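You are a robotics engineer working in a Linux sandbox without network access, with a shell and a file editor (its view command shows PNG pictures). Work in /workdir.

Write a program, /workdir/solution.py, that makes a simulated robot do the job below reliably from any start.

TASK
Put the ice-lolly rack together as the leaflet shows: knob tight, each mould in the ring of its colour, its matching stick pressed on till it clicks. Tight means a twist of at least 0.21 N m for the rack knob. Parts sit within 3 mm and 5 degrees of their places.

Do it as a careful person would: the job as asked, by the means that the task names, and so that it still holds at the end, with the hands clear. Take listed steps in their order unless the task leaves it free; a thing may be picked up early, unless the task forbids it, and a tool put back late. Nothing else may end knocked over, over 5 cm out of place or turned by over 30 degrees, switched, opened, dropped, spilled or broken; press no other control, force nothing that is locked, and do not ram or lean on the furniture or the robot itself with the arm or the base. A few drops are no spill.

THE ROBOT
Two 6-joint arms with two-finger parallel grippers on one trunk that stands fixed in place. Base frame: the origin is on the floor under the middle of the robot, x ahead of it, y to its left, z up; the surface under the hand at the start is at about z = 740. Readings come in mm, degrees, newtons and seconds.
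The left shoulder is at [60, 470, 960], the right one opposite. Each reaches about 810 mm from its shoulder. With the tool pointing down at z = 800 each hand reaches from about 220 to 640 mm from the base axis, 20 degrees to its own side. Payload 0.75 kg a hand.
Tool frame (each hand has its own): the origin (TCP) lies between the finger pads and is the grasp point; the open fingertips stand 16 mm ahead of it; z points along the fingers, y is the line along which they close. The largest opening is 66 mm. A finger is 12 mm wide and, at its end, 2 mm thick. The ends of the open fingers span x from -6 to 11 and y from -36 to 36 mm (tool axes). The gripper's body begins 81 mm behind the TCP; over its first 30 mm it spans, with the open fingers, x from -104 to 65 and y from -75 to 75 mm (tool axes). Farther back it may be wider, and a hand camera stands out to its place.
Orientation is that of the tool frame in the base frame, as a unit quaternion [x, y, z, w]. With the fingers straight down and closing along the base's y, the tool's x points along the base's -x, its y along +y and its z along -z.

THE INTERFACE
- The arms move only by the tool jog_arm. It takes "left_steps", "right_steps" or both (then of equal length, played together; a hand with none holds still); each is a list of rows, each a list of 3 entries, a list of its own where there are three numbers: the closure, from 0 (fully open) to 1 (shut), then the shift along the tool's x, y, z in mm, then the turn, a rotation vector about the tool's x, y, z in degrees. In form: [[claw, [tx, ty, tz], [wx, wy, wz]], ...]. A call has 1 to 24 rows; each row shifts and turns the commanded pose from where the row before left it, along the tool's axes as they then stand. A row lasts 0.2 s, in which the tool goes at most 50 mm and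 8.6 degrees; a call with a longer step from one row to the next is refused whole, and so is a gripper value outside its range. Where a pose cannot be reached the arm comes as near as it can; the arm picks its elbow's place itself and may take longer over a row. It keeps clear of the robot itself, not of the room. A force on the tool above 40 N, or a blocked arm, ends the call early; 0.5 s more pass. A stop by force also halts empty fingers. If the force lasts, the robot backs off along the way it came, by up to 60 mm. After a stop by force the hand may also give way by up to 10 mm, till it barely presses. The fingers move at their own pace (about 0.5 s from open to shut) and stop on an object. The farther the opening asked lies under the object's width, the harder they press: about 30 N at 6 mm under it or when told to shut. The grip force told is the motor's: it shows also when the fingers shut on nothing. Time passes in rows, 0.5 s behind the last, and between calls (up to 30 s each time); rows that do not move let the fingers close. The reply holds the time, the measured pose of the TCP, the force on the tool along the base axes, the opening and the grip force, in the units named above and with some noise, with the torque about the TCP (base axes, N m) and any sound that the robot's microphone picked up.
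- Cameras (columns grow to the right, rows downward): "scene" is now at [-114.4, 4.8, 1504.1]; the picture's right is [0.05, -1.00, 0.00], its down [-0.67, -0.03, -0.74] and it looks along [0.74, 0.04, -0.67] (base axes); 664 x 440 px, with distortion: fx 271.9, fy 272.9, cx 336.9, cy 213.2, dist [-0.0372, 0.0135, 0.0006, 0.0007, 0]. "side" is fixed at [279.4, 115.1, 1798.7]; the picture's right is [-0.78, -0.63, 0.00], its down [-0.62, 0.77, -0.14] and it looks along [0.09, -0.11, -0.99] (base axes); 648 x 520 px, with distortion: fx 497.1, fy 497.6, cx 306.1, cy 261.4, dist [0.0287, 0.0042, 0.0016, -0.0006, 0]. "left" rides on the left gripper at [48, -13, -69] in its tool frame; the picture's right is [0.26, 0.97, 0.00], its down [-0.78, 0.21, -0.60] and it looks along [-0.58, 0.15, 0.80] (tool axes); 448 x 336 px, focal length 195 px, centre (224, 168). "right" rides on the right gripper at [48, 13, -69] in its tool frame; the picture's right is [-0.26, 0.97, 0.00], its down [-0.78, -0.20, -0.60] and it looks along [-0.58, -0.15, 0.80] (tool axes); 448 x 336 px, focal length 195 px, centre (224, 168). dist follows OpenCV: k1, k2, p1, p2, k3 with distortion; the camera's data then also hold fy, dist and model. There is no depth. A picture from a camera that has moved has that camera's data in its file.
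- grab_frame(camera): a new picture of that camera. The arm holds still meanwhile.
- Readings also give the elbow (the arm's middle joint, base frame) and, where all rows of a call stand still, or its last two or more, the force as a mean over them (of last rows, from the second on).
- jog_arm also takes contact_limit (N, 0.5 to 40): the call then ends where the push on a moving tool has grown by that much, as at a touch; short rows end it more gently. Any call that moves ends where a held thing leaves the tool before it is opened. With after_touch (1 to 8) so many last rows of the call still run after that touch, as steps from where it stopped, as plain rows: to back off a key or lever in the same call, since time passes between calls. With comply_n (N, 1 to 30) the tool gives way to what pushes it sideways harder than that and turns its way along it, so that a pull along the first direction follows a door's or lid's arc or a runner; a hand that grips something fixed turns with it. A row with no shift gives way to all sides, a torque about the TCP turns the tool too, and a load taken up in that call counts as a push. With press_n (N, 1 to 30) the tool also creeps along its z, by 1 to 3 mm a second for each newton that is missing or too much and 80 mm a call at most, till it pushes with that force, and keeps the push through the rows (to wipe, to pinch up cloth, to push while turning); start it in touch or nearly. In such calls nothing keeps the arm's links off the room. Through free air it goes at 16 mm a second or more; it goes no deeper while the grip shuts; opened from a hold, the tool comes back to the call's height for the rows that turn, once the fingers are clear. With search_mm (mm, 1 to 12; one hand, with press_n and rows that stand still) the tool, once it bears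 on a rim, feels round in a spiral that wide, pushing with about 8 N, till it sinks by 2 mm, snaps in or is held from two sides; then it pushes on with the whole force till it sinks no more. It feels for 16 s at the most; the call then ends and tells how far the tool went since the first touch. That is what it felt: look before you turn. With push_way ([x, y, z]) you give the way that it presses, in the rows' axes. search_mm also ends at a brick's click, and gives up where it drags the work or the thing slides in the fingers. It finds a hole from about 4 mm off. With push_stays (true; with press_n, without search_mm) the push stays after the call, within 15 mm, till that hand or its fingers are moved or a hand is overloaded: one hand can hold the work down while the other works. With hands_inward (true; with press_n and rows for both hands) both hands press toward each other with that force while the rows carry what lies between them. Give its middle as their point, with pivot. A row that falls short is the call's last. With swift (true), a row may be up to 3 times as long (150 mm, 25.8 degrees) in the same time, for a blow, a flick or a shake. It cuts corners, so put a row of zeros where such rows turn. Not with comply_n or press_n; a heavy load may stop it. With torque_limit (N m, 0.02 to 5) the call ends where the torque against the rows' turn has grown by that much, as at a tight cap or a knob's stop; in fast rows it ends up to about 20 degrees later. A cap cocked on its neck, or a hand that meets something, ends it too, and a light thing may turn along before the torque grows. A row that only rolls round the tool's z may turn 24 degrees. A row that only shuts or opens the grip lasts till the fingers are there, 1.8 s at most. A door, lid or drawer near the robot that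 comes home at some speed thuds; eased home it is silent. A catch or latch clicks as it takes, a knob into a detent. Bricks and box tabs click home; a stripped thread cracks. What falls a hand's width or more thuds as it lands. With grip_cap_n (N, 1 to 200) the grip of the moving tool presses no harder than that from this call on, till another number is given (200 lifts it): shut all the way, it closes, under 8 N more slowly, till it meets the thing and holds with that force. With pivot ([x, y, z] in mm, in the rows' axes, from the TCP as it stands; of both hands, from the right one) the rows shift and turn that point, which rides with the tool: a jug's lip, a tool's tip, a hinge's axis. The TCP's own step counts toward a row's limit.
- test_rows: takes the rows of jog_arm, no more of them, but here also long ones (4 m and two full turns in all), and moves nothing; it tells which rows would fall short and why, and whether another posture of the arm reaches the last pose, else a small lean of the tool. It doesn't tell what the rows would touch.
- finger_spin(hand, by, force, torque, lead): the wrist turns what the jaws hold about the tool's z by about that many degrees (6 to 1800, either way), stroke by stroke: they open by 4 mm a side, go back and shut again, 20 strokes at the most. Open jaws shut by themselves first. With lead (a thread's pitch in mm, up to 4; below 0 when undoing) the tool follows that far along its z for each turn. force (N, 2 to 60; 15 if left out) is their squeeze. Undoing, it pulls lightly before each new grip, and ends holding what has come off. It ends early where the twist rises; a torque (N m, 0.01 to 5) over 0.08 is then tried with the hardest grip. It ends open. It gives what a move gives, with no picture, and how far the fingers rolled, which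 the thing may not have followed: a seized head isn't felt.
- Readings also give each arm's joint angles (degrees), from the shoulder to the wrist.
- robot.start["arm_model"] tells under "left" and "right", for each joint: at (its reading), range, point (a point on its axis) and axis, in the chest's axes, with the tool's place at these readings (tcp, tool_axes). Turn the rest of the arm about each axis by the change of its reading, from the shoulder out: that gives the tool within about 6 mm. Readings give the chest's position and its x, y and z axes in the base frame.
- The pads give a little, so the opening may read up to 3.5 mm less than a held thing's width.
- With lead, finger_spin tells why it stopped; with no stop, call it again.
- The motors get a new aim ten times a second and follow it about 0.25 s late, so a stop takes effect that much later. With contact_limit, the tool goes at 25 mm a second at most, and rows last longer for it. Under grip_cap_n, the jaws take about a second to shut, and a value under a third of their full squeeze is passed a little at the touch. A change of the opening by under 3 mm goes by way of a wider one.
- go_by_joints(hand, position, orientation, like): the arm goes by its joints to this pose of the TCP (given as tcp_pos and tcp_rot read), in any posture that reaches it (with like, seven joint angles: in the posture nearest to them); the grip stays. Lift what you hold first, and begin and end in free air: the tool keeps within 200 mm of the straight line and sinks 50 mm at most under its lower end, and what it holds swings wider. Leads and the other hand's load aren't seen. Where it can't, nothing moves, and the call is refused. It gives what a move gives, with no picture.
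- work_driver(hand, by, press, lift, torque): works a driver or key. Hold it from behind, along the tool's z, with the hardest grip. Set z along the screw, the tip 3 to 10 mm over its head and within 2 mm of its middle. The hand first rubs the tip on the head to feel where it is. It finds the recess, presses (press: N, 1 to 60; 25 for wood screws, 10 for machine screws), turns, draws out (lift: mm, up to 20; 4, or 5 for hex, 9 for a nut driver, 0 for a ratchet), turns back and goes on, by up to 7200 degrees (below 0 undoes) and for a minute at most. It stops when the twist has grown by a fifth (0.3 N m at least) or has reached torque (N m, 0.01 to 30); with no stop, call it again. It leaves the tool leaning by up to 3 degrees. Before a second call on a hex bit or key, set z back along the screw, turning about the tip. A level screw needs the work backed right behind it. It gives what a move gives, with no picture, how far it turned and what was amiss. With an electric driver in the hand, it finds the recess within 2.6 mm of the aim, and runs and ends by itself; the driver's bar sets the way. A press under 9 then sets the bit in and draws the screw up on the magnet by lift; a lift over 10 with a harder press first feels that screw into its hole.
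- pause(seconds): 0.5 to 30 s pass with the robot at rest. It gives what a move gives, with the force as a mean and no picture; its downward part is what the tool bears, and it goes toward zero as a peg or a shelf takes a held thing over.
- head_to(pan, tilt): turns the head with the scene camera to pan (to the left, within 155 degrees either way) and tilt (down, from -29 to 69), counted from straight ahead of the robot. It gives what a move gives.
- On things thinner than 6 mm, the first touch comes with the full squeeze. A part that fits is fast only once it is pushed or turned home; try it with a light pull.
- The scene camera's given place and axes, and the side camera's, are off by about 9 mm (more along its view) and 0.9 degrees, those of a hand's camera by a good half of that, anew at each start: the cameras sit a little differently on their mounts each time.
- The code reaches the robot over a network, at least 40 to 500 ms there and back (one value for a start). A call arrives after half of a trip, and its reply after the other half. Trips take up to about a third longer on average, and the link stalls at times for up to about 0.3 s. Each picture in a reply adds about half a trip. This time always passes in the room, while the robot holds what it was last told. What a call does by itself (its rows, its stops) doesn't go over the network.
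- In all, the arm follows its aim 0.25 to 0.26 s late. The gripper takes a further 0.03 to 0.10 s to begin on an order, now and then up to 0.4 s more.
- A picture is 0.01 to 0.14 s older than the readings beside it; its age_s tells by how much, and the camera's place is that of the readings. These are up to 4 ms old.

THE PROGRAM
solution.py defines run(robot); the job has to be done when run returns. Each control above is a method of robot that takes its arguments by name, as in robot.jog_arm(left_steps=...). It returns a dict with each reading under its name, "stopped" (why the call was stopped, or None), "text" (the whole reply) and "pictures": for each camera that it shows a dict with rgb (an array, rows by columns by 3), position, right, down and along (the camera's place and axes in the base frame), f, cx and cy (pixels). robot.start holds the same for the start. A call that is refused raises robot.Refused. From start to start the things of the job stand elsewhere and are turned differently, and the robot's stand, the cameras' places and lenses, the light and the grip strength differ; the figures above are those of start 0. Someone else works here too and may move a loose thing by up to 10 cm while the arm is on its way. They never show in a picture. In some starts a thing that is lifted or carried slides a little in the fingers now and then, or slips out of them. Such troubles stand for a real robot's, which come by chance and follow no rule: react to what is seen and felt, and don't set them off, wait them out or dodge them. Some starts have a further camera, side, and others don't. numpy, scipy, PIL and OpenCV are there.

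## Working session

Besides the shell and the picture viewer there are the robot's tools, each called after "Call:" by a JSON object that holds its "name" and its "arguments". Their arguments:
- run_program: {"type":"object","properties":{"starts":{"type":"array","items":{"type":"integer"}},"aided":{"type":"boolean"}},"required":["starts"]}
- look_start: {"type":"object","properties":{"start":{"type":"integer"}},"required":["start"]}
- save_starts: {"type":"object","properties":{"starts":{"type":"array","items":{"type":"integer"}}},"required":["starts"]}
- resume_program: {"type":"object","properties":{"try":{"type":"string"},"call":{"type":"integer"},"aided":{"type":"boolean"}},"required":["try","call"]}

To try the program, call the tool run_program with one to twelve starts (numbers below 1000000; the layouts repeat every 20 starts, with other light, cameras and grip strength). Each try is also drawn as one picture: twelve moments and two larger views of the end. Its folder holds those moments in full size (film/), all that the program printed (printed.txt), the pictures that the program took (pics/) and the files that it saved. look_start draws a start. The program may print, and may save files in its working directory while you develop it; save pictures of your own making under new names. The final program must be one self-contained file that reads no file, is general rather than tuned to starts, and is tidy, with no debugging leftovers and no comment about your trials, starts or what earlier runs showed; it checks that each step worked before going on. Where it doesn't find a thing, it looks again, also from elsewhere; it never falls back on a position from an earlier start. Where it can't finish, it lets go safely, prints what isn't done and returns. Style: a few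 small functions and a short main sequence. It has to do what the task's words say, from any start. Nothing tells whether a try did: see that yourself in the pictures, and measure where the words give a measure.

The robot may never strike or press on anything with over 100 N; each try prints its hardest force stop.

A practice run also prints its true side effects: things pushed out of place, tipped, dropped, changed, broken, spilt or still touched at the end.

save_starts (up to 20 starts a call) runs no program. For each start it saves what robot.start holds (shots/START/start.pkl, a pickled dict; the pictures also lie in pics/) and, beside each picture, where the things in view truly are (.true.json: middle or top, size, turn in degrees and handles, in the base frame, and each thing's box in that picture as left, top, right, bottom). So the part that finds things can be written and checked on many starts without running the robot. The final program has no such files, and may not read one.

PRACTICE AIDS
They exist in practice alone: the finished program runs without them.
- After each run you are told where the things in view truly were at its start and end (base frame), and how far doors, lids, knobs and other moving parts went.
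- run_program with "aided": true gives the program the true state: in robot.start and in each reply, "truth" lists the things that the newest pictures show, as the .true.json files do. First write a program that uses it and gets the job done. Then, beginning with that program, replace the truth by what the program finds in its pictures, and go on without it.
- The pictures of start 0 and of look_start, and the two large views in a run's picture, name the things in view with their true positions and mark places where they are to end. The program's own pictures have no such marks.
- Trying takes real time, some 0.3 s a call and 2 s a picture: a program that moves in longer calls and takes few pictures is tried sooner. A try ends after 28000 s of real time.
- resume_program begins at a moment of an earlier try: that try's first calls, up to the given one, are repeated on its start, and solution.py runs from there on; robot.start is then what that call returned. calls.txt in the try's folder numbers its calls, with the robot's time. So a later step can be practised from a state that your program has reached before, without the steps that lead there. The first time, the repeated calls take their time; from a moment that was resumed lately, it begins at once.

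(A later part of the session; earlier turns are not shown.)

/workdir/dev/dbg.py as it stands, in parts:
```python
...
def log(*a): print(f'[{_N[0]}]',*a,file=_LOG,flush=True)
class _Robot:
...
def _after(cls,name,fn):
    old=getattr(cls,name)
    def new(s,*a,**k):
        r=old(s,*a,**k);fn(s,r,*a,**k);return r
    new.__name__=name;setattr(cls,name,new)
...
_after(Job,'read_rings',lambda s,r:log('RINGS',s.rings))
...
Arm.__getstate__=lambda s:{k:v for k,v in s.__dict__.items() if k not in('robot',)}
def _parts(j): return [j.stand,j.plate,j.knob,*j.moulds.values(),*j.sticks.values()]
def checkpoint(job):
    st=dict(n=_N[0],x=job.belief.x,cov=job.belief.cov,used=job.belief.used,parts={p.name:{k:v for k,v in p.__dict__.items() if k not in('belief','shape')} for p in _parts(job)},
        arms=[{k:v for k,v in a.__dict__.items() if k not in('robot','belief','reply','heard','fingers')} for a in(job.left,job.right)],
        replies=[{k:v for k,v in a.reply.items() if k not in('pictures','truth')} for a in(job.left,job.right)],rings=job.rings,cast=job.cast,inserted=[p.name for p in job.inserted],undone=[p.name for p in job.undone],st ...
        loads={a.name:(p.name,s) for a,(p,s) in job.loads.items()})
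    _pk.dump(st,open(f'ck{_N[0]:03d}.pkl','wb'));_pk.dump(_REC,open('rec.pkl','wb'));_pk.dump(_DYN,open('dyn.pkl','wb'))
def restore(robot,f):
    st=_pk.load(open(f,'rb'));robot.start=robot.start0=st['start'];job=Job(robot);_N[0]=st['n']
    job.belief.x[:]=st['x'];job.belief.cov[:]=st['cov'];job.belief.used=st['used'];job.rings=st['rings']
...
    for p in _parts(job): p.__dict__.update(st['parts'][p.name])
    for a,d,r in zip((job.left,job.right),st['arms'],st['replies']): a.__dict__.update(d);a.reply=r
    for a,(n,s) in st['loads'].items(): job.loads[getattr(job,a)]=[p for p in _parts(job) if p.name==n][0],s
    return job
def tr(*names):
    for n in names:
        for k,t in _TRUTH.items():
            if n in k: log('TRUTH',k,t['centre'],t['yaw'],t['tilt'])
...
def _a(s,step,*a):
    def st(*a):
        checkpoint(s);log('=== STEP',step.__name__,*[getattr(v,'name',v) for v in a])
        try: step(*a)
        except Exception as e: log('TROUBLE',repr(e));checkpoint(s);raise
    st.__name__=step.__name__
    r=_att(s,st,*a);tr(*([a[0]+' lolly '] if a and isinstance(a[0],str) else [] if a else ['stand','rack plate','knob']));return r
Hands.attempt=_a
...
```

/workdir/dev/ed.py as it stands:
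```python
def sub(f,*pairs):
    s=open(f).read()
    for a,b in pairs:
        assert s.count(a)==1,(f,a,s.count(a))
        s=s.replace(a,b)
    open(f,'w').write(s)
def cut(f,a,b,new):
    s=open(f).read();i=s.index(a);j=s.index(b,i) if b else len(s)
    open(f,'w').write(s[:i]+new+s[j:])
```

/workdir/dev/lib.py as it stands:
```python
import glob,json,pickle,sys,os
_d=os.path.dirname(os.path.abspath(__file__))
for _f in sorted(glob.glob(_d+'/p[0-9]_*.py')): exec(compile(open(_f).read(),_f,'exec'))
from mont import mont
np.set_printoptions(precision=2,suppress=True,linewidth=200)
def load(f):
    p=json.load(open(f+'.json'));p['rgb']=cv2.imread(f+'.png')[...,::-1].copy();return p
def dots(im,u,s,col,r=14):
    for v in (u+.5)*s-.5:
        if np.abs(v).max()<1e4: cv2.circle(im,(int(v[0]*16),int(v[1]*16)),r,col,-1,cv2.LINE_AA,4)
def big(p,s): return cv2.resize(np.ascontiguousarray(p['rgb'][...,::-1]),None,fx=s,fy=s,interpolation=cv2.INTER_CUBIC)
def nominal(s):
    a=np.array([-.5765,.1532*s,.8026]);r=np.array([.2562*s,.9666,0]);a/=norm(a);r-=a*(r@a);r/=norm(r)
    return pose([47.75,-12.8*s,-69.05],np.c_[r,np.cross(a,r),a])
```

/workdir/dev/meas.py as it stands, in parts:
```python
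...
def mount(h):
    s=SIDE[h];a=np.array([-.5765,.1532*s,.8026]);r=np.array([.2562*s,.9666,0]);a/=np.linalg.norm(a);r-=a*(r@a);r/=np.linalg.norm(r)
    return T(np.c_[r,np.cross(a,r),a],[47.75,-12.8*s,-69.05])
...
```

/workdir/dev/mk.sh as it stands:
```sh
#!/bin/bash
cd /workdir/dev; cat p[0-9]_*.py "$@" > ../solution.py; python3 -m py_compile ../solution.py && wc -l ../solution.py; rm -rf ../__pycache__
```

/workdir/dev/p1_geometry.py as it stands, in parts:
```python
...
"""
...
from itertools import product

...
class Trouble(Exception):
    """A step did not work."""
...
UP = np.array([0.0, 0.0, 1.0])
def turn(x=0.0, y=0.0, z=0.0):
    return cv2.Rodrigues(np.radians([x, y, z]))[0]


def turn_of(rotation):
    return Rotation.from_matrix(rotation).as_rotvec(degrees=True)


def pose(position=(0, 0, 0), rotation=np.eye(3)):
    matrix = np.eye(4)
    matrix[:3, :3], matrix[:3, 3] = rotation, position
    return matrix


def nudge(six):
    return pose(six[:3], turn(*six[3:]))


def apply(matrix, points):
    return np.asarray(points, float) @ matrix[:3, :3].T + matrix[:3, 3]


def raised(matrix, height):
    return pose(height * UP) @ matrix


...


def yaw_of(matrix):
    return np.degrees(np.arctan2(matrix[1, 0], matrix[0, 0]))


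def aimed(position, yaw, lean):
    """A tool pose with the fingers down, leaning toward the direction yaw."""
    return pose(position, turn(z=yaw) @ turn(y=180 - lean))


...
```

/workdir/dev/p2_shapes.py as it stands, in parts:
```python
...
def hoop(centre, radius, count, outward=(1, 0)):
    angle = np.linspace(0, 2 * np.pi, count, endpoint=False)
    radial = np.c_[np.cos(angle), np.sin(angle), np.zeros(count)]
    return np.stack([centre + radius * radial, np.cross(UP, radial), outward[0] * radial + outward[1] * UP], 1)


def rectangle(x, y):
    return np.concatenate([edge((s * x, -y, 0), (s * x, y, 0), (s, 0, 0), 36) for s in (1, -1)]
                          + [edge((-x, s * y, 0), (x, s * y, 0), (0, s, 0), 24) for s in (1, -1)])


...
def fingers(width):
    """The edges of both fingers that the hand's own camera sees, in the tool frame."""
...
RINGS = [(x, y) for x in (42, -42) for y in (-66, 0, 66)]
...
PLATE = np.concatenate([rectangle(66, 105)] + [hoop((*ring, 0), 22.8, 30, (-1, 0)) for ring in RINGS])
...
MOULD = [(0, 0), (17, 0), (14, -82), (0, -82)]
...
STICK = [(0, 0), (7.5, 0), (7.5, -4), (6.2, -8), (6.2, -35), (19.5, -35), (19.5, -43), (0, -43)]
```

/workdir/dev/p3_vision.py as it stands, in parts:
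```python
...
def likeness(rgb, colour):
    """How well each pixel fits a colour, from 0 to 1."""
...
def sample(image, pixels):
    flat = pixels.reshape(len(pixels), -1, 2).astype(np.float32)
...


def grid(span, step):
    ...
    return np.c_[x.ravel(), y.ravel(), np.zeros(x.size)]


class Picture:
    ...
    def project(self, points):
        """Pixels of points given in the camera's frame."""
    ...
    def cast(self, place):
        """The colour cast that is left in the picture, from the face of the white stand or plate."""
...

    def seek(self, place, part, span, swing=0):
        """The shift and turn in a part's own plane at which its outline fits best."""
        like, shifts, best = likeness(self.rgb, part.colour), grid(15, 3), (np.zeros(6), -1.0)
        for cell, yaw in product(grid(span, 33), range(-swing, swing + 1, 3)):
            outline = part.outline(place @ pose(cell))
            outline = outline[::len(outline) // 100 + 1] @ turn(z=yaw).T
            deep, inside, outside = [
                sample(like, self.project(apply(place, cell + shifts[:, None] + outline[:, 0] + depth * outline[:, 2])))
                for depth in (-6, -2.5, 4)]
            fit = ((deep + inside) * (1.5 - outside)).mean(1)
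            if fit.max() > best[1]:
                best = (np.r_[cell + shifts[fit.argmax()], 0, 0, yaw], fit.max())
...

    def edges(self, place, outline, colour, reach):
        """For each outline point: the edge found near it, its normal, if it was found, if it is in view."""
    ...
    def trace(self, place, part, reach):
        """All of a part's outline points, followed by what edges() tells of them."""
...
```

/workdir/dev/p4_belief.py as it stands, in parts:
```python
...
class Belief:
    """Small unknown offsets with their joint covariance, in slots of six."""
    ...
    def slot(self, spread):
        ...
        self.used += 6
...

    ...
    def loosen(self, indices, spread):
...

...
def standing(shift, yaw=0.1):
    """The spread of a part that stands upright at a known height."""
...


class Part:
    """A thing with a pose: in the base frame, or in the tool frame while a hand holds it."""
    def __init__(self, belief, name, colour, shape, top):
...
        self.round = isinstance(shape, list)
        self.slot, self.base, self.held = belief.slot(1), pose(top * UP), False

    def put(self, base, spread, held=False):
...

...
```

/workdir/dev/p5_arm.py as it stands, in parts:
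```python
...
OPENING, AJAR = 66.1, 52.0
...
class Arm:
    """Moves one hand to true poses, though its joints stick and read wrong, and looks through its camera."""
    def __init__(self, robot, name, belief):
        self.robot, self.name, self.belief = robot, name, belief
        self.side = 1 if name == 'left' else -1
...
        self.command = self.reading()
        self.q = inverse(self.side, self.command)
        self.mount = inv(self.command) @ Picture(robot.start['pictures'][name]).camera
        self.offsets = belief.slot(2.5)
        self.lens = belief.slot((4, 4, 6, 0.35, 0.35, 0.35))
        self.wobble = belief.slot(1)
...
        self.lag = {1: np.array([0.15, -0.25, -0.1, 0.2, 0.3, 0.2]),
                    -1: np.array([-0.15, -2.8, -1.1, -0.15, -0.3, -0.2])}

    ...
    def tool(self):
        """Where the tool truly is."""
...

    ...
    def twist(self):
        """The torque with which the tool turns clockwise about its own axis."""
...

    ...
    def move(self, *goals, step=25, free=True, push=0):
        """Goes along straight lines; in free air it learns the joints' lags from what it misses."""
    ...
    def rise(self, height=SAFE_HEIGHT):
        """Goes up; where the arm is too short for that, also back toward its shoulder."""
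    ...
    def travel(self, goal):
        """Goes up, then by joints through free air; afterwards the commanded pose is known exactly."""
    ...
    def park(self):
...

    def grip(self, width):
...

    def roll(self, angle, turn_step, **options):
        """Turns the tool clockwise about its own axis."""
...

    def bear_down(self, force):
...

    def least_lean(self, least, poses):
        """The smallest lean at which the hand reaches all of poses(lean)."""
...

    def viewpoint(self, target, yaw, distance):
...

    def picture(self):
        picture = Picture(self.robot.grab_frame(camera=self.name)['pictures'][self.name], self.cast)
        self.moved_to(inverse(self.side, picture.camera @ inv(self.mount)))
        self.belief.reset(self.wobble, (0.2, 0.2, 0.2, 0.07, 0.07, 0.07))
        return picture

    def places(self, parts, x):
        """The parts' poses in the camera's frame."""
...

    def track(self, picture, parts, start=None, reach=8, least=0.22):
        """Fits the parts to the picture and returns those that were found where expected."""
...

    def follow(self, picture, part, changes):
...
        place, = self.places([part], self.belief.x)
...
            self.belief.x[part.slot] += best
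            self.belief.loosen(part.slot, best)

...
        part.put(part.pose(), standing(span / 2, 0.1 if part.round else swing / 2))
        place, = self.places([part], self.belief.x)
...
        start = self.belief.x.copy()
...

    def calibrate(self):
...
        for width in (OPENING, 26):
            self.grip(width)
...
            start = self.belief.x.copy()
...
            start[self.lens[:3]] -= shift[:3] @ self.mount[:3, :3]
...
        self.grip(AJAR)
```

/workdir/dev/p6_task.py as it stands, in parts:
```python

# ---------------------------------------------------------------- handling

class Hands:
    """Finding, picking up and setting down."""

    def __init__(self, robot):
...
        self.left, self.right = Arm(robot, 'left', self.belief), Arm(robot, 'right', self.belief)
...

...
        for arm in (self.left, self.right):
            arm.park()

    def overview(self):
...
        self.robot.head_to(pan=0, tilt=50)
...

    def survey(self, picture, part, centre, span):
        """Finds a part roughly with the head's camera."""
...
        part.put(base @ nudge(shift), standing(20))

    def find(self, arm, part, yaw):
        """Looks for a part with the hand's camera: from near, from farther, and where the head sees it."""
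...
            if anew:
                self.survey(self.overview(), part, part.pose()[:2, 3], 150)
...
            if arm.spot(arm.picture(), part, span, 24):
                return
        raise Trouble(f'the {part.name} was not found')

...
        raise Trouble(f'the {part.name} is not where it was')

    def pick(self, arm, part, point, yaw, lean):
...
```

```bash
cd /workdir/dev; cp p5_arm.py old2_p5.txt; cp p6_task.py old2_p6.txt; python3 - <<'E'
from ed import sub,cut
sub('p2_shapes.py',("STAND = rectangle(70, 105)","STAND = rectangle(69.2, 104.6)"),
 ("KNOB = [(0, 0), (13.4, 0), (13.4, -16), (0, -16)]","KNOB = [(0, 0), (12.5, 0), (13.3, -1), (13.3, -13), (9.5, -20), (0, -20)]"))
sub('p1_geometry.py',("def yaw_of(matrix):",'''def tipped(point, x=0.0, y=0.0):
    """A turn about a point."""
    return pose(point, turn(x, y)) @ inv(pose(point))


def yaw_of(matrix):'''))
sub('p5_arm.py',
("self.reply, self.claw, self.heard = robot.start, 0.0, ''","self.reply, self.claw, self.heard, self.cast = robot.start, 0.0, '', 1.0"),
("        self.wobble = belief.slot(1)\n","        self.wobble = belief.slot(1)\n        self.fingers = Part(belief, 'fingers', 'black', fingers(OPENING), 0)\n"),
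("['pictures'][self.name])\n        self.moved_to","['pictures'][self.name], self.cast)\n        self.moved_to"),
)
cut('p5_arm.py',"    def follow(",None,'''    def follow(self, picture, part, changes):
        """Gives a part that one of the changes which puts clearly more of its outline on edges."""
        place, = self.places([part], self.belief.x)
        shares = [picture.trace(place @ change, part, 2)[3].mean() for change in [np.eye(4), *changes]]
        if max(shares) > shares[0] + 0.06:
            best = changes[np.argmax(shares) - 1]
            best = np.r_[best[:3, 3], turn_of(best[:3, :3])]
            self.belief.x[part.slot] += best
            self.belief.loosen(part.slot, best)

    def spot(self, picture, part, span, swing):
        """Finds a standing part anew, within span of where it was; a white one also sets the white balance."""
        part.put(part.pose(), standing(span / 2, 0.1 if part.round else swing / 2))
        place, = self.places([part], self.belief.x)
        shift = picture.seek(place, part, span, 0 if part.round else swing)
        shift = max((shift + np.r_[step, 0, 0, 0] for step in sorted(grid(12, 3).tolist(), key=norm)),
                    key=lambda shift: picture.trace(place @ nudge(shift), part, 3)[3].mean())
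        start = self.belief.x.copy()
        start[part.slot] = shift
        found = bool(self.track(picture, [part], start, 12, 0.33 if part.round else 0.5))
        if found and part.colour == 'white':
            self.cast *= picture.cast(*self.places([part], self.belief.x))
        return found

    def calibrate(self):
        """Learns from the fingers' outlines how the camera truly sits on the hand."""
        self.fingers.put(np.eye(4), 0.05, held=True)
        for width in (OPENING, 26):
            self.grip(width)
            picture, self.fingers.shape = self.picture(), fingers(self.width())
            start = self.belief.x.copy()
            shift = picture.seek(*self.places([self.fingers], start), self.fingers, 15)
            start[self.lens[:3]] -= shift[:3] @ self.mount[:3, :3]
            self.track(picture, [self.fingers], start, 12, 0.4)
        self.grip(AJAR)
''')
sub('p3_vision.py',("at which its outline fits best, and that fit.","at which its outline fits best."),("        return best\n","        return best[0]\n"))
open('p6_task.py','w').write('''

# ---------------------------------------------------------------- handling

class Hands:
    """Finding, picking up and setting down."""

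    def __init__(self, robot):
        self.robot, self.belief, self.cast = robot, Belief(), 1.0
        self.left, self.right = Arm(robot, 'left', self.belief), Arm(robot, 'right', self.belief)
        self.loads = {}  # for an arm that holds a part: the part and where it was taken from, if it is carried
        self.lost = []  # what has to be looked for again: arm, part and the hand's yaw

    def clear_hands(self):
        for arm in (self.left, self.right):
            arm.park()

    def overview(self):
        self.clear_hands()
        self.robot.head_to(pan=0, tilt=50)
        return Picture(self.robot.grab_frame(camera='scene')['pictures']['scene'], self.cast)

    def survey(self, picture, part, centre, span):
        """Finds a part roughly with the head's camera."""
        base = pose((*centre, part.pose()[2, 3]))
        shift = picture.seek(inv(picture.camera) @ base, part, span, 0 if part.round else 12)
        part.put(base @ nudge(shift), standing(20))

    def find(self, arm, part, yaw):
        """Looks for a part with the hand's camera: from near, from farther, and where the head sees it."""
        for distance, span, swerve, anew in ((160, 66, 0, False), (230, 132, 15, False), (180, 66, -15, True)):
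            if anew:
                self.survey(self.overview(), part, part.pose()[:2, 3], 150)
            arm.travel(arm.viewpoint(part.pose()[:3, 3], yaw + swerve * arm.side, distance))
            if arm.spot(arm.picture(), part, span, 24):
                return
        raise Trouble(f'the {part.name} was not found')

    def miss(self, arm, part):
        self.lost.append((arm, part, -30 * arm.side))
        raise Trouble(f'the {part.name} is not where it was')

    def pick(self, arm, part, point, yaw, lean):
        """Grips a part at a point of its own frame."""
        def grasp(lean, height):
            return part.pose() @ raised(aimed(point, yaw, lean), height)

        lean = arm.least_lean(lean, lambda lean: [grasp(lean, 0), grasp(lean, 50)])
        for height, step in ((70, 25), (35, 8)):
            arm.move(grasp(lean, height), step=step)
            if not arm.track(arm.picture(), [part]):
                raise Trouble(f'the {part.name} is not where it was')
        arm.move(grasp(lean, 14), step=7)
        arm.move(grasp(lean, 0), step=5)
        arm.grip(0)
        if arm.width() < 4:
            raise Trouble(f'the fingers missed the {part.name}')
        self.loads[arm] = part, part.pose()
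        part.put(inv(arm.tool()) @ part.pose(), (1.2, 1.2, 1.2, 2, 2, 0.1 if part.round else 2), held=True)

    def commit(self, arm):
        """From now on the held part stays where it is if the hand has to let go."""
        self.loads[arm] = self.loads[arm][0], None

    def carry(self, arm, part, place, **options):
        arm.move(place @ inv(part.pose()), **options)
        if arm.width() < 4:
            raise Trouble(f'the {part.name} slipped out')

    def height(self, arm, part, place):
        return (inv(place) @ arm.tool() @ part.pose())[2, 3]

    def check_hold(self, arm, part, *others, strict=True):
        """Sees how the part lies in the fingers now, and where the others are."""
        if arm.width() < 4:
            raise Trouble(f'the {part.name} slipped out')
        picture, hold = arm.picture(), part.pose()
        self.belief.loosen(part.slot, (0.3, 0.3, 0.5, 0.7, 0.7, 0.1))
        slides = [pose(-slide * UP) for slide in range(-6, 20, 2)]
        tips = [inv(hold) @ tipped(6 * UP, y=angle) @ hold for angle in range(-14, 15, 2)]
        if part.shape is not KNOB:
            arm.follow(picture, part, slides + tips)
        seen = arm.track(picture, [part, *others])
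        if part not in seen:
            self.belief.loosen(part.slot, (2, 2, 4, 3, 3, 0.1))
            arm.track(picture, [part], reach=24)
        if strict and not set(others) <= set(seen):
            self.miss(arm, others[-1])

    def sink(self, arm, part, seat, depth):
        """Goes down in short steps till the part is at depth over its seat or stays behind."""
        goal = height = self.height(arm, part, seat)
        while goal > depth and height < goal + 3.5:
            goal = max(height - 6, depth)
            self.carry(arm, part, raised(seat, goal), step=3, free=False)
            height = self.height(arm, part, seat)
        return height

    def lower(self, arm, part, seat, entry, depth, other):
        """Lowers the held part from entry, where it meets the other part, to depth over seat().

        Where it catches on an edge it is lifted a little and tried again, each time farther aside.
        """
        for heights, step in (([22], 15), ([15, 9], 4)):
            for height in heights:
                self.carry(arm, part, raised(seat(), entry + height), step=step)
            self.check_hold(arm, part, other)
        home = max(depth, 0) + 4.5
        for catches in range(20):
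            aside = pose(0.6 * np.sqrt(catches) * turn(z=137.5 * catches)[:, 0])
            height = self.sink(arm, part, aside @ seat(), depth)
            if height > home:
                self.carry(arm, part, raised(seat(), height + 9), step=3, free=False)
            self.check_hold(arm, part, other, strict=False)
            if self.height(arm, part, seat()) < home:
                return
        raise Trouble(f'the {part.name} does not go into its place')

    def release(self, arm, part, place):
        arm.bear_down(0)
        arm.grip(AJAR)
        self.loads.pop(arm, None)
        part.put(place, standing(2, 0.1 if part.round else 2))
        arm.move(raised(arm.tool(), 45), step=10, free=False)

    def let_go(self, arm):
        """Takes a carried part back to where it was, opens and rises."""
        part, source = self.loads.pop(arm, (None, None))
        if part and source is not None and arm.width() > 4:
            arm.rise(970)
            for height, step in ((100, 20), (55, 10)):
                self.carry(arm, part, raised(source, height), step=step)
            self.sink(arm, part, source, 1)
            self.release(arm, part, source)
        elif part:
            place = (arm.tool() @ part.pose())[:3, 3]
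            part.put(pose((*place[:2], place[2] if source is None else source[2, 3])), (3, 3, 3, 2, 2, 3))
        arm.bear_down(0)
        arm.grip(AJAR)
        arm.rise()

    def attempt(self, step, *arguments):
        """Runs a step till it works, four times at the most."""
        for _ in range(4):
            try:
                while self.lost:
                    self.find(*self.lost.pop())
                step(*arguments)
                return True
            except (Trouble, self.robot.Refused) as trouble:
                print(f'{step.__name__}: {trouble}')
            for arm in (self.left, self.right):
                with suppress(Trouble, self.robot.Refused):
                    self.let_go(arm)
        return False


# ---------------------------------------------------------------- the job

COLOURS = ('red', 'orange', 'yellow', 'green', 'blue', 'purple')
BASE_TOP, PLATE_RISE, KNOB_HEIGHT, STUD_RISE = 752.0, 43.0, 38.0, 13.0
MOULD_RISE, STICK_RISE = 39.0, 75.5  # their tops above the plate
WORK_PLACE = pose((300, -25, BASE_TOP))
TIGHT = 0.27  # N m beyond the wrist's own friction


class Job(Hands):
    def __init__(self, robot):
        super().__init__(robot)
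        self.stand = Part(self.belief, 'stand', 'white', STAND, BASE_TOP)
        self.plate = Part(self.belief, 'plate', 'white', PLATE, 773)
        self.knob = Part(self.belief, 'knob', 'teal', KNOB, 786)
        self.moulds = {colour: Part(self.belief, colour + ' mould', colour, MOULD, 830) for colour in COLOURS}
        self.sticks = {colour: Part(self.belief, colour + ' stick', colour, STICK, 852) for colour in COLOURS}
        self.rings, self.inserted = {}, set()
        self.undone = [self.plate, self.knob, *self.moulds.values(), *self.sticks.values()]

    def on_plate(self, x, y, rise):
        return pose(apply(self.plate.pose(), (x, y, rise)))

    def seat(self, part):
        return self.on_plate(*self.rings[part.colour], MOULD_RISE if part.shape is MOULD else STICK_RISE)

    def prepare(self):
        picture = self.overview()
        for arm in (self.left, self.right):
            arm.calibrate()
        self.survey(picture, self.stand, (490, 0), (120, 120))
        self.cast *= picture.cast(inv(picture.camera) @ self.stand.pose())
        picture = Picture(picture.data, self.cast)
        self.survey(picture, self.plate, (620, 220), (100, 140))
        self.survey(picture, self.knob, (620, 90), (70, 140))
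        for colour in COLOURS:
            self.survey(picture, self.moulds[colour], (470, 240), (140, 170))
            self.survey(picture, self.sticks[colour], (500, -270), (140, 190))

    def draw_stand_near(self):
        """An upright hand, as the knob needs it, does not reach the stand where it is."""
        arm, stand = self.left, self.stand
        self.find(arm, stand, -40)
        arm.move(arm.viewpoint(stand.pose()[:3, 3], -10, 130))
        arm.track(arm.picture(), [stand])
        start = stand.pose()
        self.pick(arm, stand, (0, 0, 25), -50, 25)
        self.commit(arm)
        drawn = pose((WORK_PLACE[0, 3] - start[0, 3], 0, 0)) @ start
        arm.move(drawn @ inv(stand.pose()), WORK_PLACE @ inv(stand.pose()), step=12, free=False)
        self.release(arm, stand, WORK_PLACE)
        self.find(arm, stand, -20)
        if norm(stand.pose()[:3, 3] - WORK_PLACE[:3, 3]) > 25:
            raise Trouble('the stand did not come along')

    def fit_plate(self):
        arm, plate, stand = self.left, self.plate, self.stand

        def seat():
            return raised(stand.pose(), PLATE_RISE)

        self.find(arm, plate, 0)
        self.pick(arm, plate, (-42, 33, 6), 0, 5)
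        arm.move(raised(arm.tool(), 20), step=6, free=False)
        self.check_hold(arm, plate)
        arm.rise(885)
        self.carry(arm, plate, raised(seat(), 85), step=18)
        self.check_hold(arm, plate, stand)
        self.lower(arm, plate, seat, STUD_RISE + 6, -2, stand)
        self.release(arm, plate, seat())
        if not arm.track(arm.picture(), [plate], least=0.5):
            raise Trouble('the plate does not lie on the stand')
        self.undone.remove(plate)

    def start_knob(self):
        """The hand reaches the knob only leaning, so it stands it on the plate and grips it anew."""
        arm, knob = self.left, self.knob

        def aside():
            return self.on_plate(0, 45, KNOB_HEIGHT)

        self.find(arm, knob, -52)
        self.pick(arm, knob, (0, 0, -7), -52, 25)
        arm.move(raised(arm.tool(), 30), step=8, free=False)
        arm.rise(905)
        self.carry(arm, knob, raised(aside(), 80), step=20)
        self.lower(arm, knob, aside, 0, -2, self.plate)
        self.release(arm, knob, aside())
        self.pick(arm, knob, (0, 0, -3), -52, 0)
        arm.move(raised(arm.tool(), 35), step=8, free=False)
        self.lower(arm, knob, lambda: self.on_plate(0, 0, KNOB_HEIGHT), STUD_RISE, 5.5, self.plate)
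        self.commit(arm)

    def grip_knob(self):
        """Takes a new grip on the knob with the wrist turned back."""
        arm = self.left
        arm.bear_down(0)
        arm.grip(44)
        arm.move(raised(arm.tool(), 14), step=7, free=False)
        arm.roll(arm.q[5] - 140, 23)
        self.belief.loosen(self.plate.slot, (2, 2, 0, 0, 0, 3))
        picture = arm.picture()
        if not arm.track(picture, [self.plate], reach=14) and not arm.spot(picture, self.plate, 33, 45):
            raise Trouble('the plate is not where it was')
        grasp = self.on_plate(0, 0, KNOB_HEIGHT - 2) @ aimed((0, 0, 0), yaw_of(arm.tool()) + 180, 0)
        arm.move(raised(grasp, 7), step=4)
        arm.move(grasp, step=4)
        arm.grip(0)

    def turn_knob(self, angle, turn_step, **options):
        ran = self.left.roll(angle, turn_step, **options)
        if not 20 < self.left.width() < 32:
            raise Trouble('the fingers are off the knob')
        return ran

    def twist_on(self, friction, twists):
        """Turns the knob on in small steps, noting each twist, and tells whether two were high enough."""
        arm = self.left
        arm.bear_down(10)
        lowest = arm.tool()[2, 3] - 6
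        for _ in range(8):
            if arm.q[5] < -160 or arm.tool()[2, 3] < lowest:
                break
            self.turn_knob(7, 1.3)
            twists.append(arm.twist() - friction)
            if sum(twist >= TIGHT for twist in twists) >= 2 and twists[-1] >= TIGHT:
                return True
        return False

    def tighten_knob(self):
        """Runs the knob down in long strokes, then tightens it. It pushes down, or the stand would turn along."""
        arm, idle, twists = self.left, [0.1], [0]
        if arm.claw < 1:
            self.find(arm, self.plate, -52)
            arm.move(self.on_plate(0, 0, KNOB_HEIGHT + 10) @ aimed((0, 0, 0), -52, 0), step=12)
            self.grip_knob()
        for _ in range(18):
            arm.bear_down(8)
            if max(twists) < 0.18 and self.turn_knob(arm.q[5] + 110, 12, torque_limit=0.12):
                idle.append(arm.twist())
            elif self.twist_on(max(np.median(idle), 0.06), twists):
                self.release(arm, self.knob, self.on_plate(0, 0, KNOB_HEIGHT))
                self.undone.remove(self.knob)
                return
            self.grip_knob()
        raise Trouble('the knob does not get tight')

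    def read_rings(self):
        arm = self.left
        self.find(arm, self.plate, -30)
        picture = arm.picture()
        place, = arm.places([self.plate], self.belief.x)
        pixels = picture.project(apply(place, [hoop((*ring, 0), 20.5, 24)[:, 0] for ring in RINGS]))
        fits = np.stack([sample(likeness(picture.rgb, colour), pixels).mean(1) for colour in COLOURS], 1)
        rings, colours = linear_sum_assignment(-fits)
        if np.sort(fits[rings, colours])[1] < 0.15:
            raise Trouble('the colours of the rings cannot be told')
        self.rings = {COLOURS[colour]: RINGS[ring] for ring, colour in zip(rings, colours)}

    def grasp_for(self, arm, part):
        """Point, yaw and lean of a grasp with which the hand also reaches the part's ring."""
        yaw, above = -40 * arm.side, raised(self.seat(part), 95)
        return (0, 0, -12.5), yaw, arm.least_lean(20, lambda lean: [above @ aimed((0, 0, 0), yaw, lean)])

    def stands_upright(self, arm, part):
        """Finds a mould or stick in its ring, where it may lean, and tells whether it is straight enough."""
        picture = arm.picture()
        if not arm.track(picture, [self.plate]):
            self.miss(arm, self.plate)
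        part.put(self.seat(part), (2, 2, 1, 1.5, 1.5, 0.1))
        lever = part.pose()[2, 3] - self.plate.pose()[2, 3]
        arm.follow(picture, part, [tipped(-lever * UP, x, y) for x, y, _ in sorted(grid(12, 2).tolist(), key=norm)])
        if not arm.track(picture, [part]):
            self.lost.append((arm, self.plate, -40 * arm.side))
            raise Trouble(f'the {part.name} is not seen in its ring')
        return norm((inv(self.seat(part)) @ part.pose())[:2, 3]) < 2.2 + 1.2 * np.radians(lever)

    def straighten(self, arm, part):
        """A mould can stay leaning in its ring; then it is lifted a little and set down again."""
        for _ in range(3):
            if self.stands_upright(arm, part):
                self.undone.remove(part)
                return
            self.pick(arm, part, *self.grasp_for(arm, part))
            self.commit(arm)
            self.carry(arm, part, raised(self.seat(part), 11), step=3, free=False)
            self.check_hold(arm, part, self.plate, strict=False)
            self.sink(arm, part, self.seat(part), 1.5)
            self.release(arm, part, self.seat(part))
        raise Trouble(f'the {part.name} does not stand upright')

    def fit_mould(self, colour):
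        arm, mould = self.left, self.moulds[colour]
        self.find(arm, mould, -40)
        self.pick(arm, mould, *self.grasp_for(arm, mould))
        arm.move(raised(arm.tool(), 25), step=7, free=False)
        self.check_hold(arm, mould)
        arm.rise(920)
        self.carry(arm, mould, raised(self.seat(mould), 95))
        self.lower(arm, mould, lambda: self.seat(mould), PLATE_RISE, 1.5, self.plate)
        self.release(arm, mould, self.seat(mould))

    def meet_rack(self):
        """Lets the right hand learn its errors from views of the plate."""
        arm = self.right
        self.left.park()
        self.find(arm, self.plate, 40)
        for yaw, distance in ((0, 130), (60, 120)):
            arm.move(arm.viewpoint(self.plate.pose()[:3, 3], yaw, distance))
            arm.track(arm.picture(), [self.plate])

    def insert_stick(self, stick, mould):
        """Fetches a stick and guides its blade into the mould."""
        arm = self.right
        self.find(arm, stick, 40)
        self.pick(arm, stick, *self.grasp_for(arm, stick))
        arm.move(raised(arm.tool(), 55), step=7, free=False)
        self.check_hold(arm, stick)
        arm.rise(970)
        for height, step in ((112, 25), (70, 10)):
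            self.carry(arm, stick, raised(self.seat(stick), height), step=step)
            self.check_hold(arm, stick, self.plate)
        mould.put(self.seat(mould), standing(1.5))
        for height in (56, 38):
            self.carry(arm, stick, raised(mould.pose(), STICK_RISE - MOULD_RISE + height), step=5)
            self.check_hold(arm, stick, mould, self.plate)
        self.inserted.add(stick)

    def press(self, stick, seat, most):
        """Pushes a stick down, the harder the less it sinks, and tells whether it clicked."""
        arm, force = self.right, 0
        while force <= most:
            goal = max(self.height(arm, stick, seat) - 6, 0)
            self.carry(arm, stick, raised(seat, goal), step=3, free=goal > 14 and not force, push=force)
            if 'snap' in arm.heard or 'click' in arm.heard:
                return True
            if goal == 0 or self.height(arm, stick, seat) > goal + 2.5:
                force += 3
        return False

    def rock(self, stick, seat, lean):
        """Works a cap that rests on the mould's rim over it."""
        for angle in range(0, 361, 45):
            rocked = raised(seat, 5) @ tipped(STICK[-1][1] * UP, *lean * turn(z=angle)[:2, 0])
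            self.carry(self.right, stick, rocked, step=2, free=False, push=3)
            if self.height(self.right, stick, seat) < 4:
                break

    def fit_stick(self, colour):
        arm, stick, mould = self.right, self.sticks[colour], self.moulds[colour]
        if stick in self.inserted:
            self.find(arm, self.plate, 40)
            mould.put(self.seat(mould), standing(1))
            stick.put(raised(self.seat(stick), 4), (2, 2, 3, 2, 2, 0.1))
            self.pick(arm, stick, *self.grasp_for(arm, stick))
        else:
            self.insert_stick(stick, mould)
        self.commit(arm)
        seat, arm.heard = raised(mould.pose(), STICK_RISE - MOULD_RISE), ''
        for most, lean in ((9, 5), (12, 6), (15, 7), (18, 0)):
            if self.press(stick, seat, most):
                self.release(arm, stick, self.seat(stick))
                return
            self.rock(stick, seat, lean)
        raise Trouble(f'the {stick.name} does not click')

    def fill(self, arm, fit, parts, colours):
        """Fits the parts of these colours and returns the colours that are done."""
        return [colour for colour in colours
                if self.attempt(fit, colour) and self.attempt(self.straighten, arm, parts[colour])]


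def run(robot):
    job = Job(robot)
    rack = (job.prepare, job.draw_stand_near, job.fit_plate, job.start_knob, job.tighten_knob, job.read_rings)
    if all(job.attempt(step) for step in rack):
        colours = job.fill(job.left, job.fit_mould, job.moulds, job.rings)
        if job.attempt(job.meet_rack):
            job.fill(job.right, job.fit_stick, job.sticks, colours)
    job.attempt(job.clear_hands)
    print('Not done: ' + ', '.join(part.name for part in job.undone) if job.undone else 'The rack is complete.')
''')
sub('p1_geometry.py',("from itertools import product","from contextlib import suppress\nfrom itertools import product"))
sub('p4_belief.py',("self.belief, self.name, self.colour, self.shape, self.top = belief, name, colour, shape, top","self.belief, self.name, self.colour, self.shape = belief, name, colour, shape"),
 ("belief.slot(1), np.eye(4), False","belief.slot(1), pose(top * UP), False"))
sub('dbg.py',("tr(*([a[0]+' lolly '] if a else ['stand','rack plate','knob']))","tr(*([a[0]+' lolly '] if a and isinstance(a[0],str) else [] if a else ['stand','rack plate','knob']))"),
 ("log('=== STEP',step.__name__,*a)","log('=== STEP',step.__name__,*[getattr(v,'name',v) for v in a])"),
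 ("if k not in('robot','belief','reply','heard')}","if k not in('robot','belief','reply','heard','fingers')}"),
 ("rings=job.rings,start","rings=job.rings,cast=job.cast,inserted=[p.name for p in job.inserted],undone=[p.name for p in job.undone],start"),
 ("job.rings=st['rings']\n","job.rings=st['rings']\n    job.cast=st['cast'];job.inserted={p for p in _parts(job) if p.name in st['inserted']};job.undone=[p for p in _parts(job) if p.name in st['undone']]\n"),
 ("Arm.__getstate__","_after(Hands,'sink',lambda s,r,a,p,seat,d:(log('SINK',p.name,'h %.1f'%r,'CAUGHT' if r>max(d,0)+4.5 else ''),tr(p.name.replace(' ',' lolly '))))\n_after(Job,'press',lambda s,r,p,seat,m:log('PRESS',p.name,r,'h %.1f'%s.height(s.right,p,seat)))\n_after(Job,'rock',lambda s,r,p,seat,m:(log('ROCK',p.name,m,'h %.1f'%s.height(s.right,p,seat)),tr(p.colour+' lolly')))\nArm.__getstate__"))
E
./mk.sh dbg.py; grep -n "\.top\b" p*.py; grep -h "l grip 0" ../runs/014_start*/log.txt | awk '{print int($5)}' | sort -n | uniq -c
```

```text
1095 ../solution.py
      6 20
      5 23
      5 24
      6 25
     51 26
      7 30
     34 32
      2 33
```

```bash
cd /workdir/dev; python3 - <<'E'
from ed import sub,cut
cut('p6_task.py',"    def let_go(","    def attempt(",'''    def put_back(self, arm, part, source):
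        arm.rise(970)
        for height, step in ((100, 20), (55, 10)):
            self.carry(arm, part, raised(source, height), step=step)
        self.sink(arm, part, source, 1)
        self.release(arm, part, source)

    def let_go(self, arm):
        """Takes a carried part back to where it was, opens and rises."""
        part, source = self.loads.pop(arm, (None, None))
        if source is not None and arm.width() > 4:
            with suppress(Trouble):
                self.put_back(arm, part, source)
        if part and part.held:
            place = (arm.tool() @ part.pose())[:3, 3]
            part.put(pose((*place[:2], place[2] if source is None else source[2, 3])), (3, 3, 3, 2, 2, 3))
        arm.bear_down(0)
        arm.grip(AJAR)
        arm.rise()

''')
sub('p6_task.py',("""        if strict and not set(others) <= set(seen):
            self.miss(arm, others[-1])
""","""        for other in others:
            if strict and other not in seen:
                self.miss(arm, other)
"""),("self.check_hold(arm, stick, mould, self.plate)","self.check_hold(arm, stick, self.plate, mould)"))
E
./mk.sh dbg.py; cat > j6.py <<'E'
from lib import *
import time
class R:
    Refused=Exception
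    start=pickle.load(open('/workdir/shots/0/start.pkl','rb'))
job=Job(R);print(job.belief.used)
arm=job.left
pic=Picture(R.start['pictures']['scene'])
job.survey(pic,job.stand,(490,0),(120,120));print(job.stand.pose()[:3,3],pic.cast(inv(pic.camera)@job.stand.pose()))
t=time.time();print(arm.spot(Picture(R.start['pictures']['left']),job.stand,66,24),arm.cast,time.time()-t)
E
python3 j6.py
```

```text
1100 ../solution.py
138
[490.   0. 752.] [1.07 0.99 0.94]
True [1.05 1.   0.95] 0.8976259231567383
```

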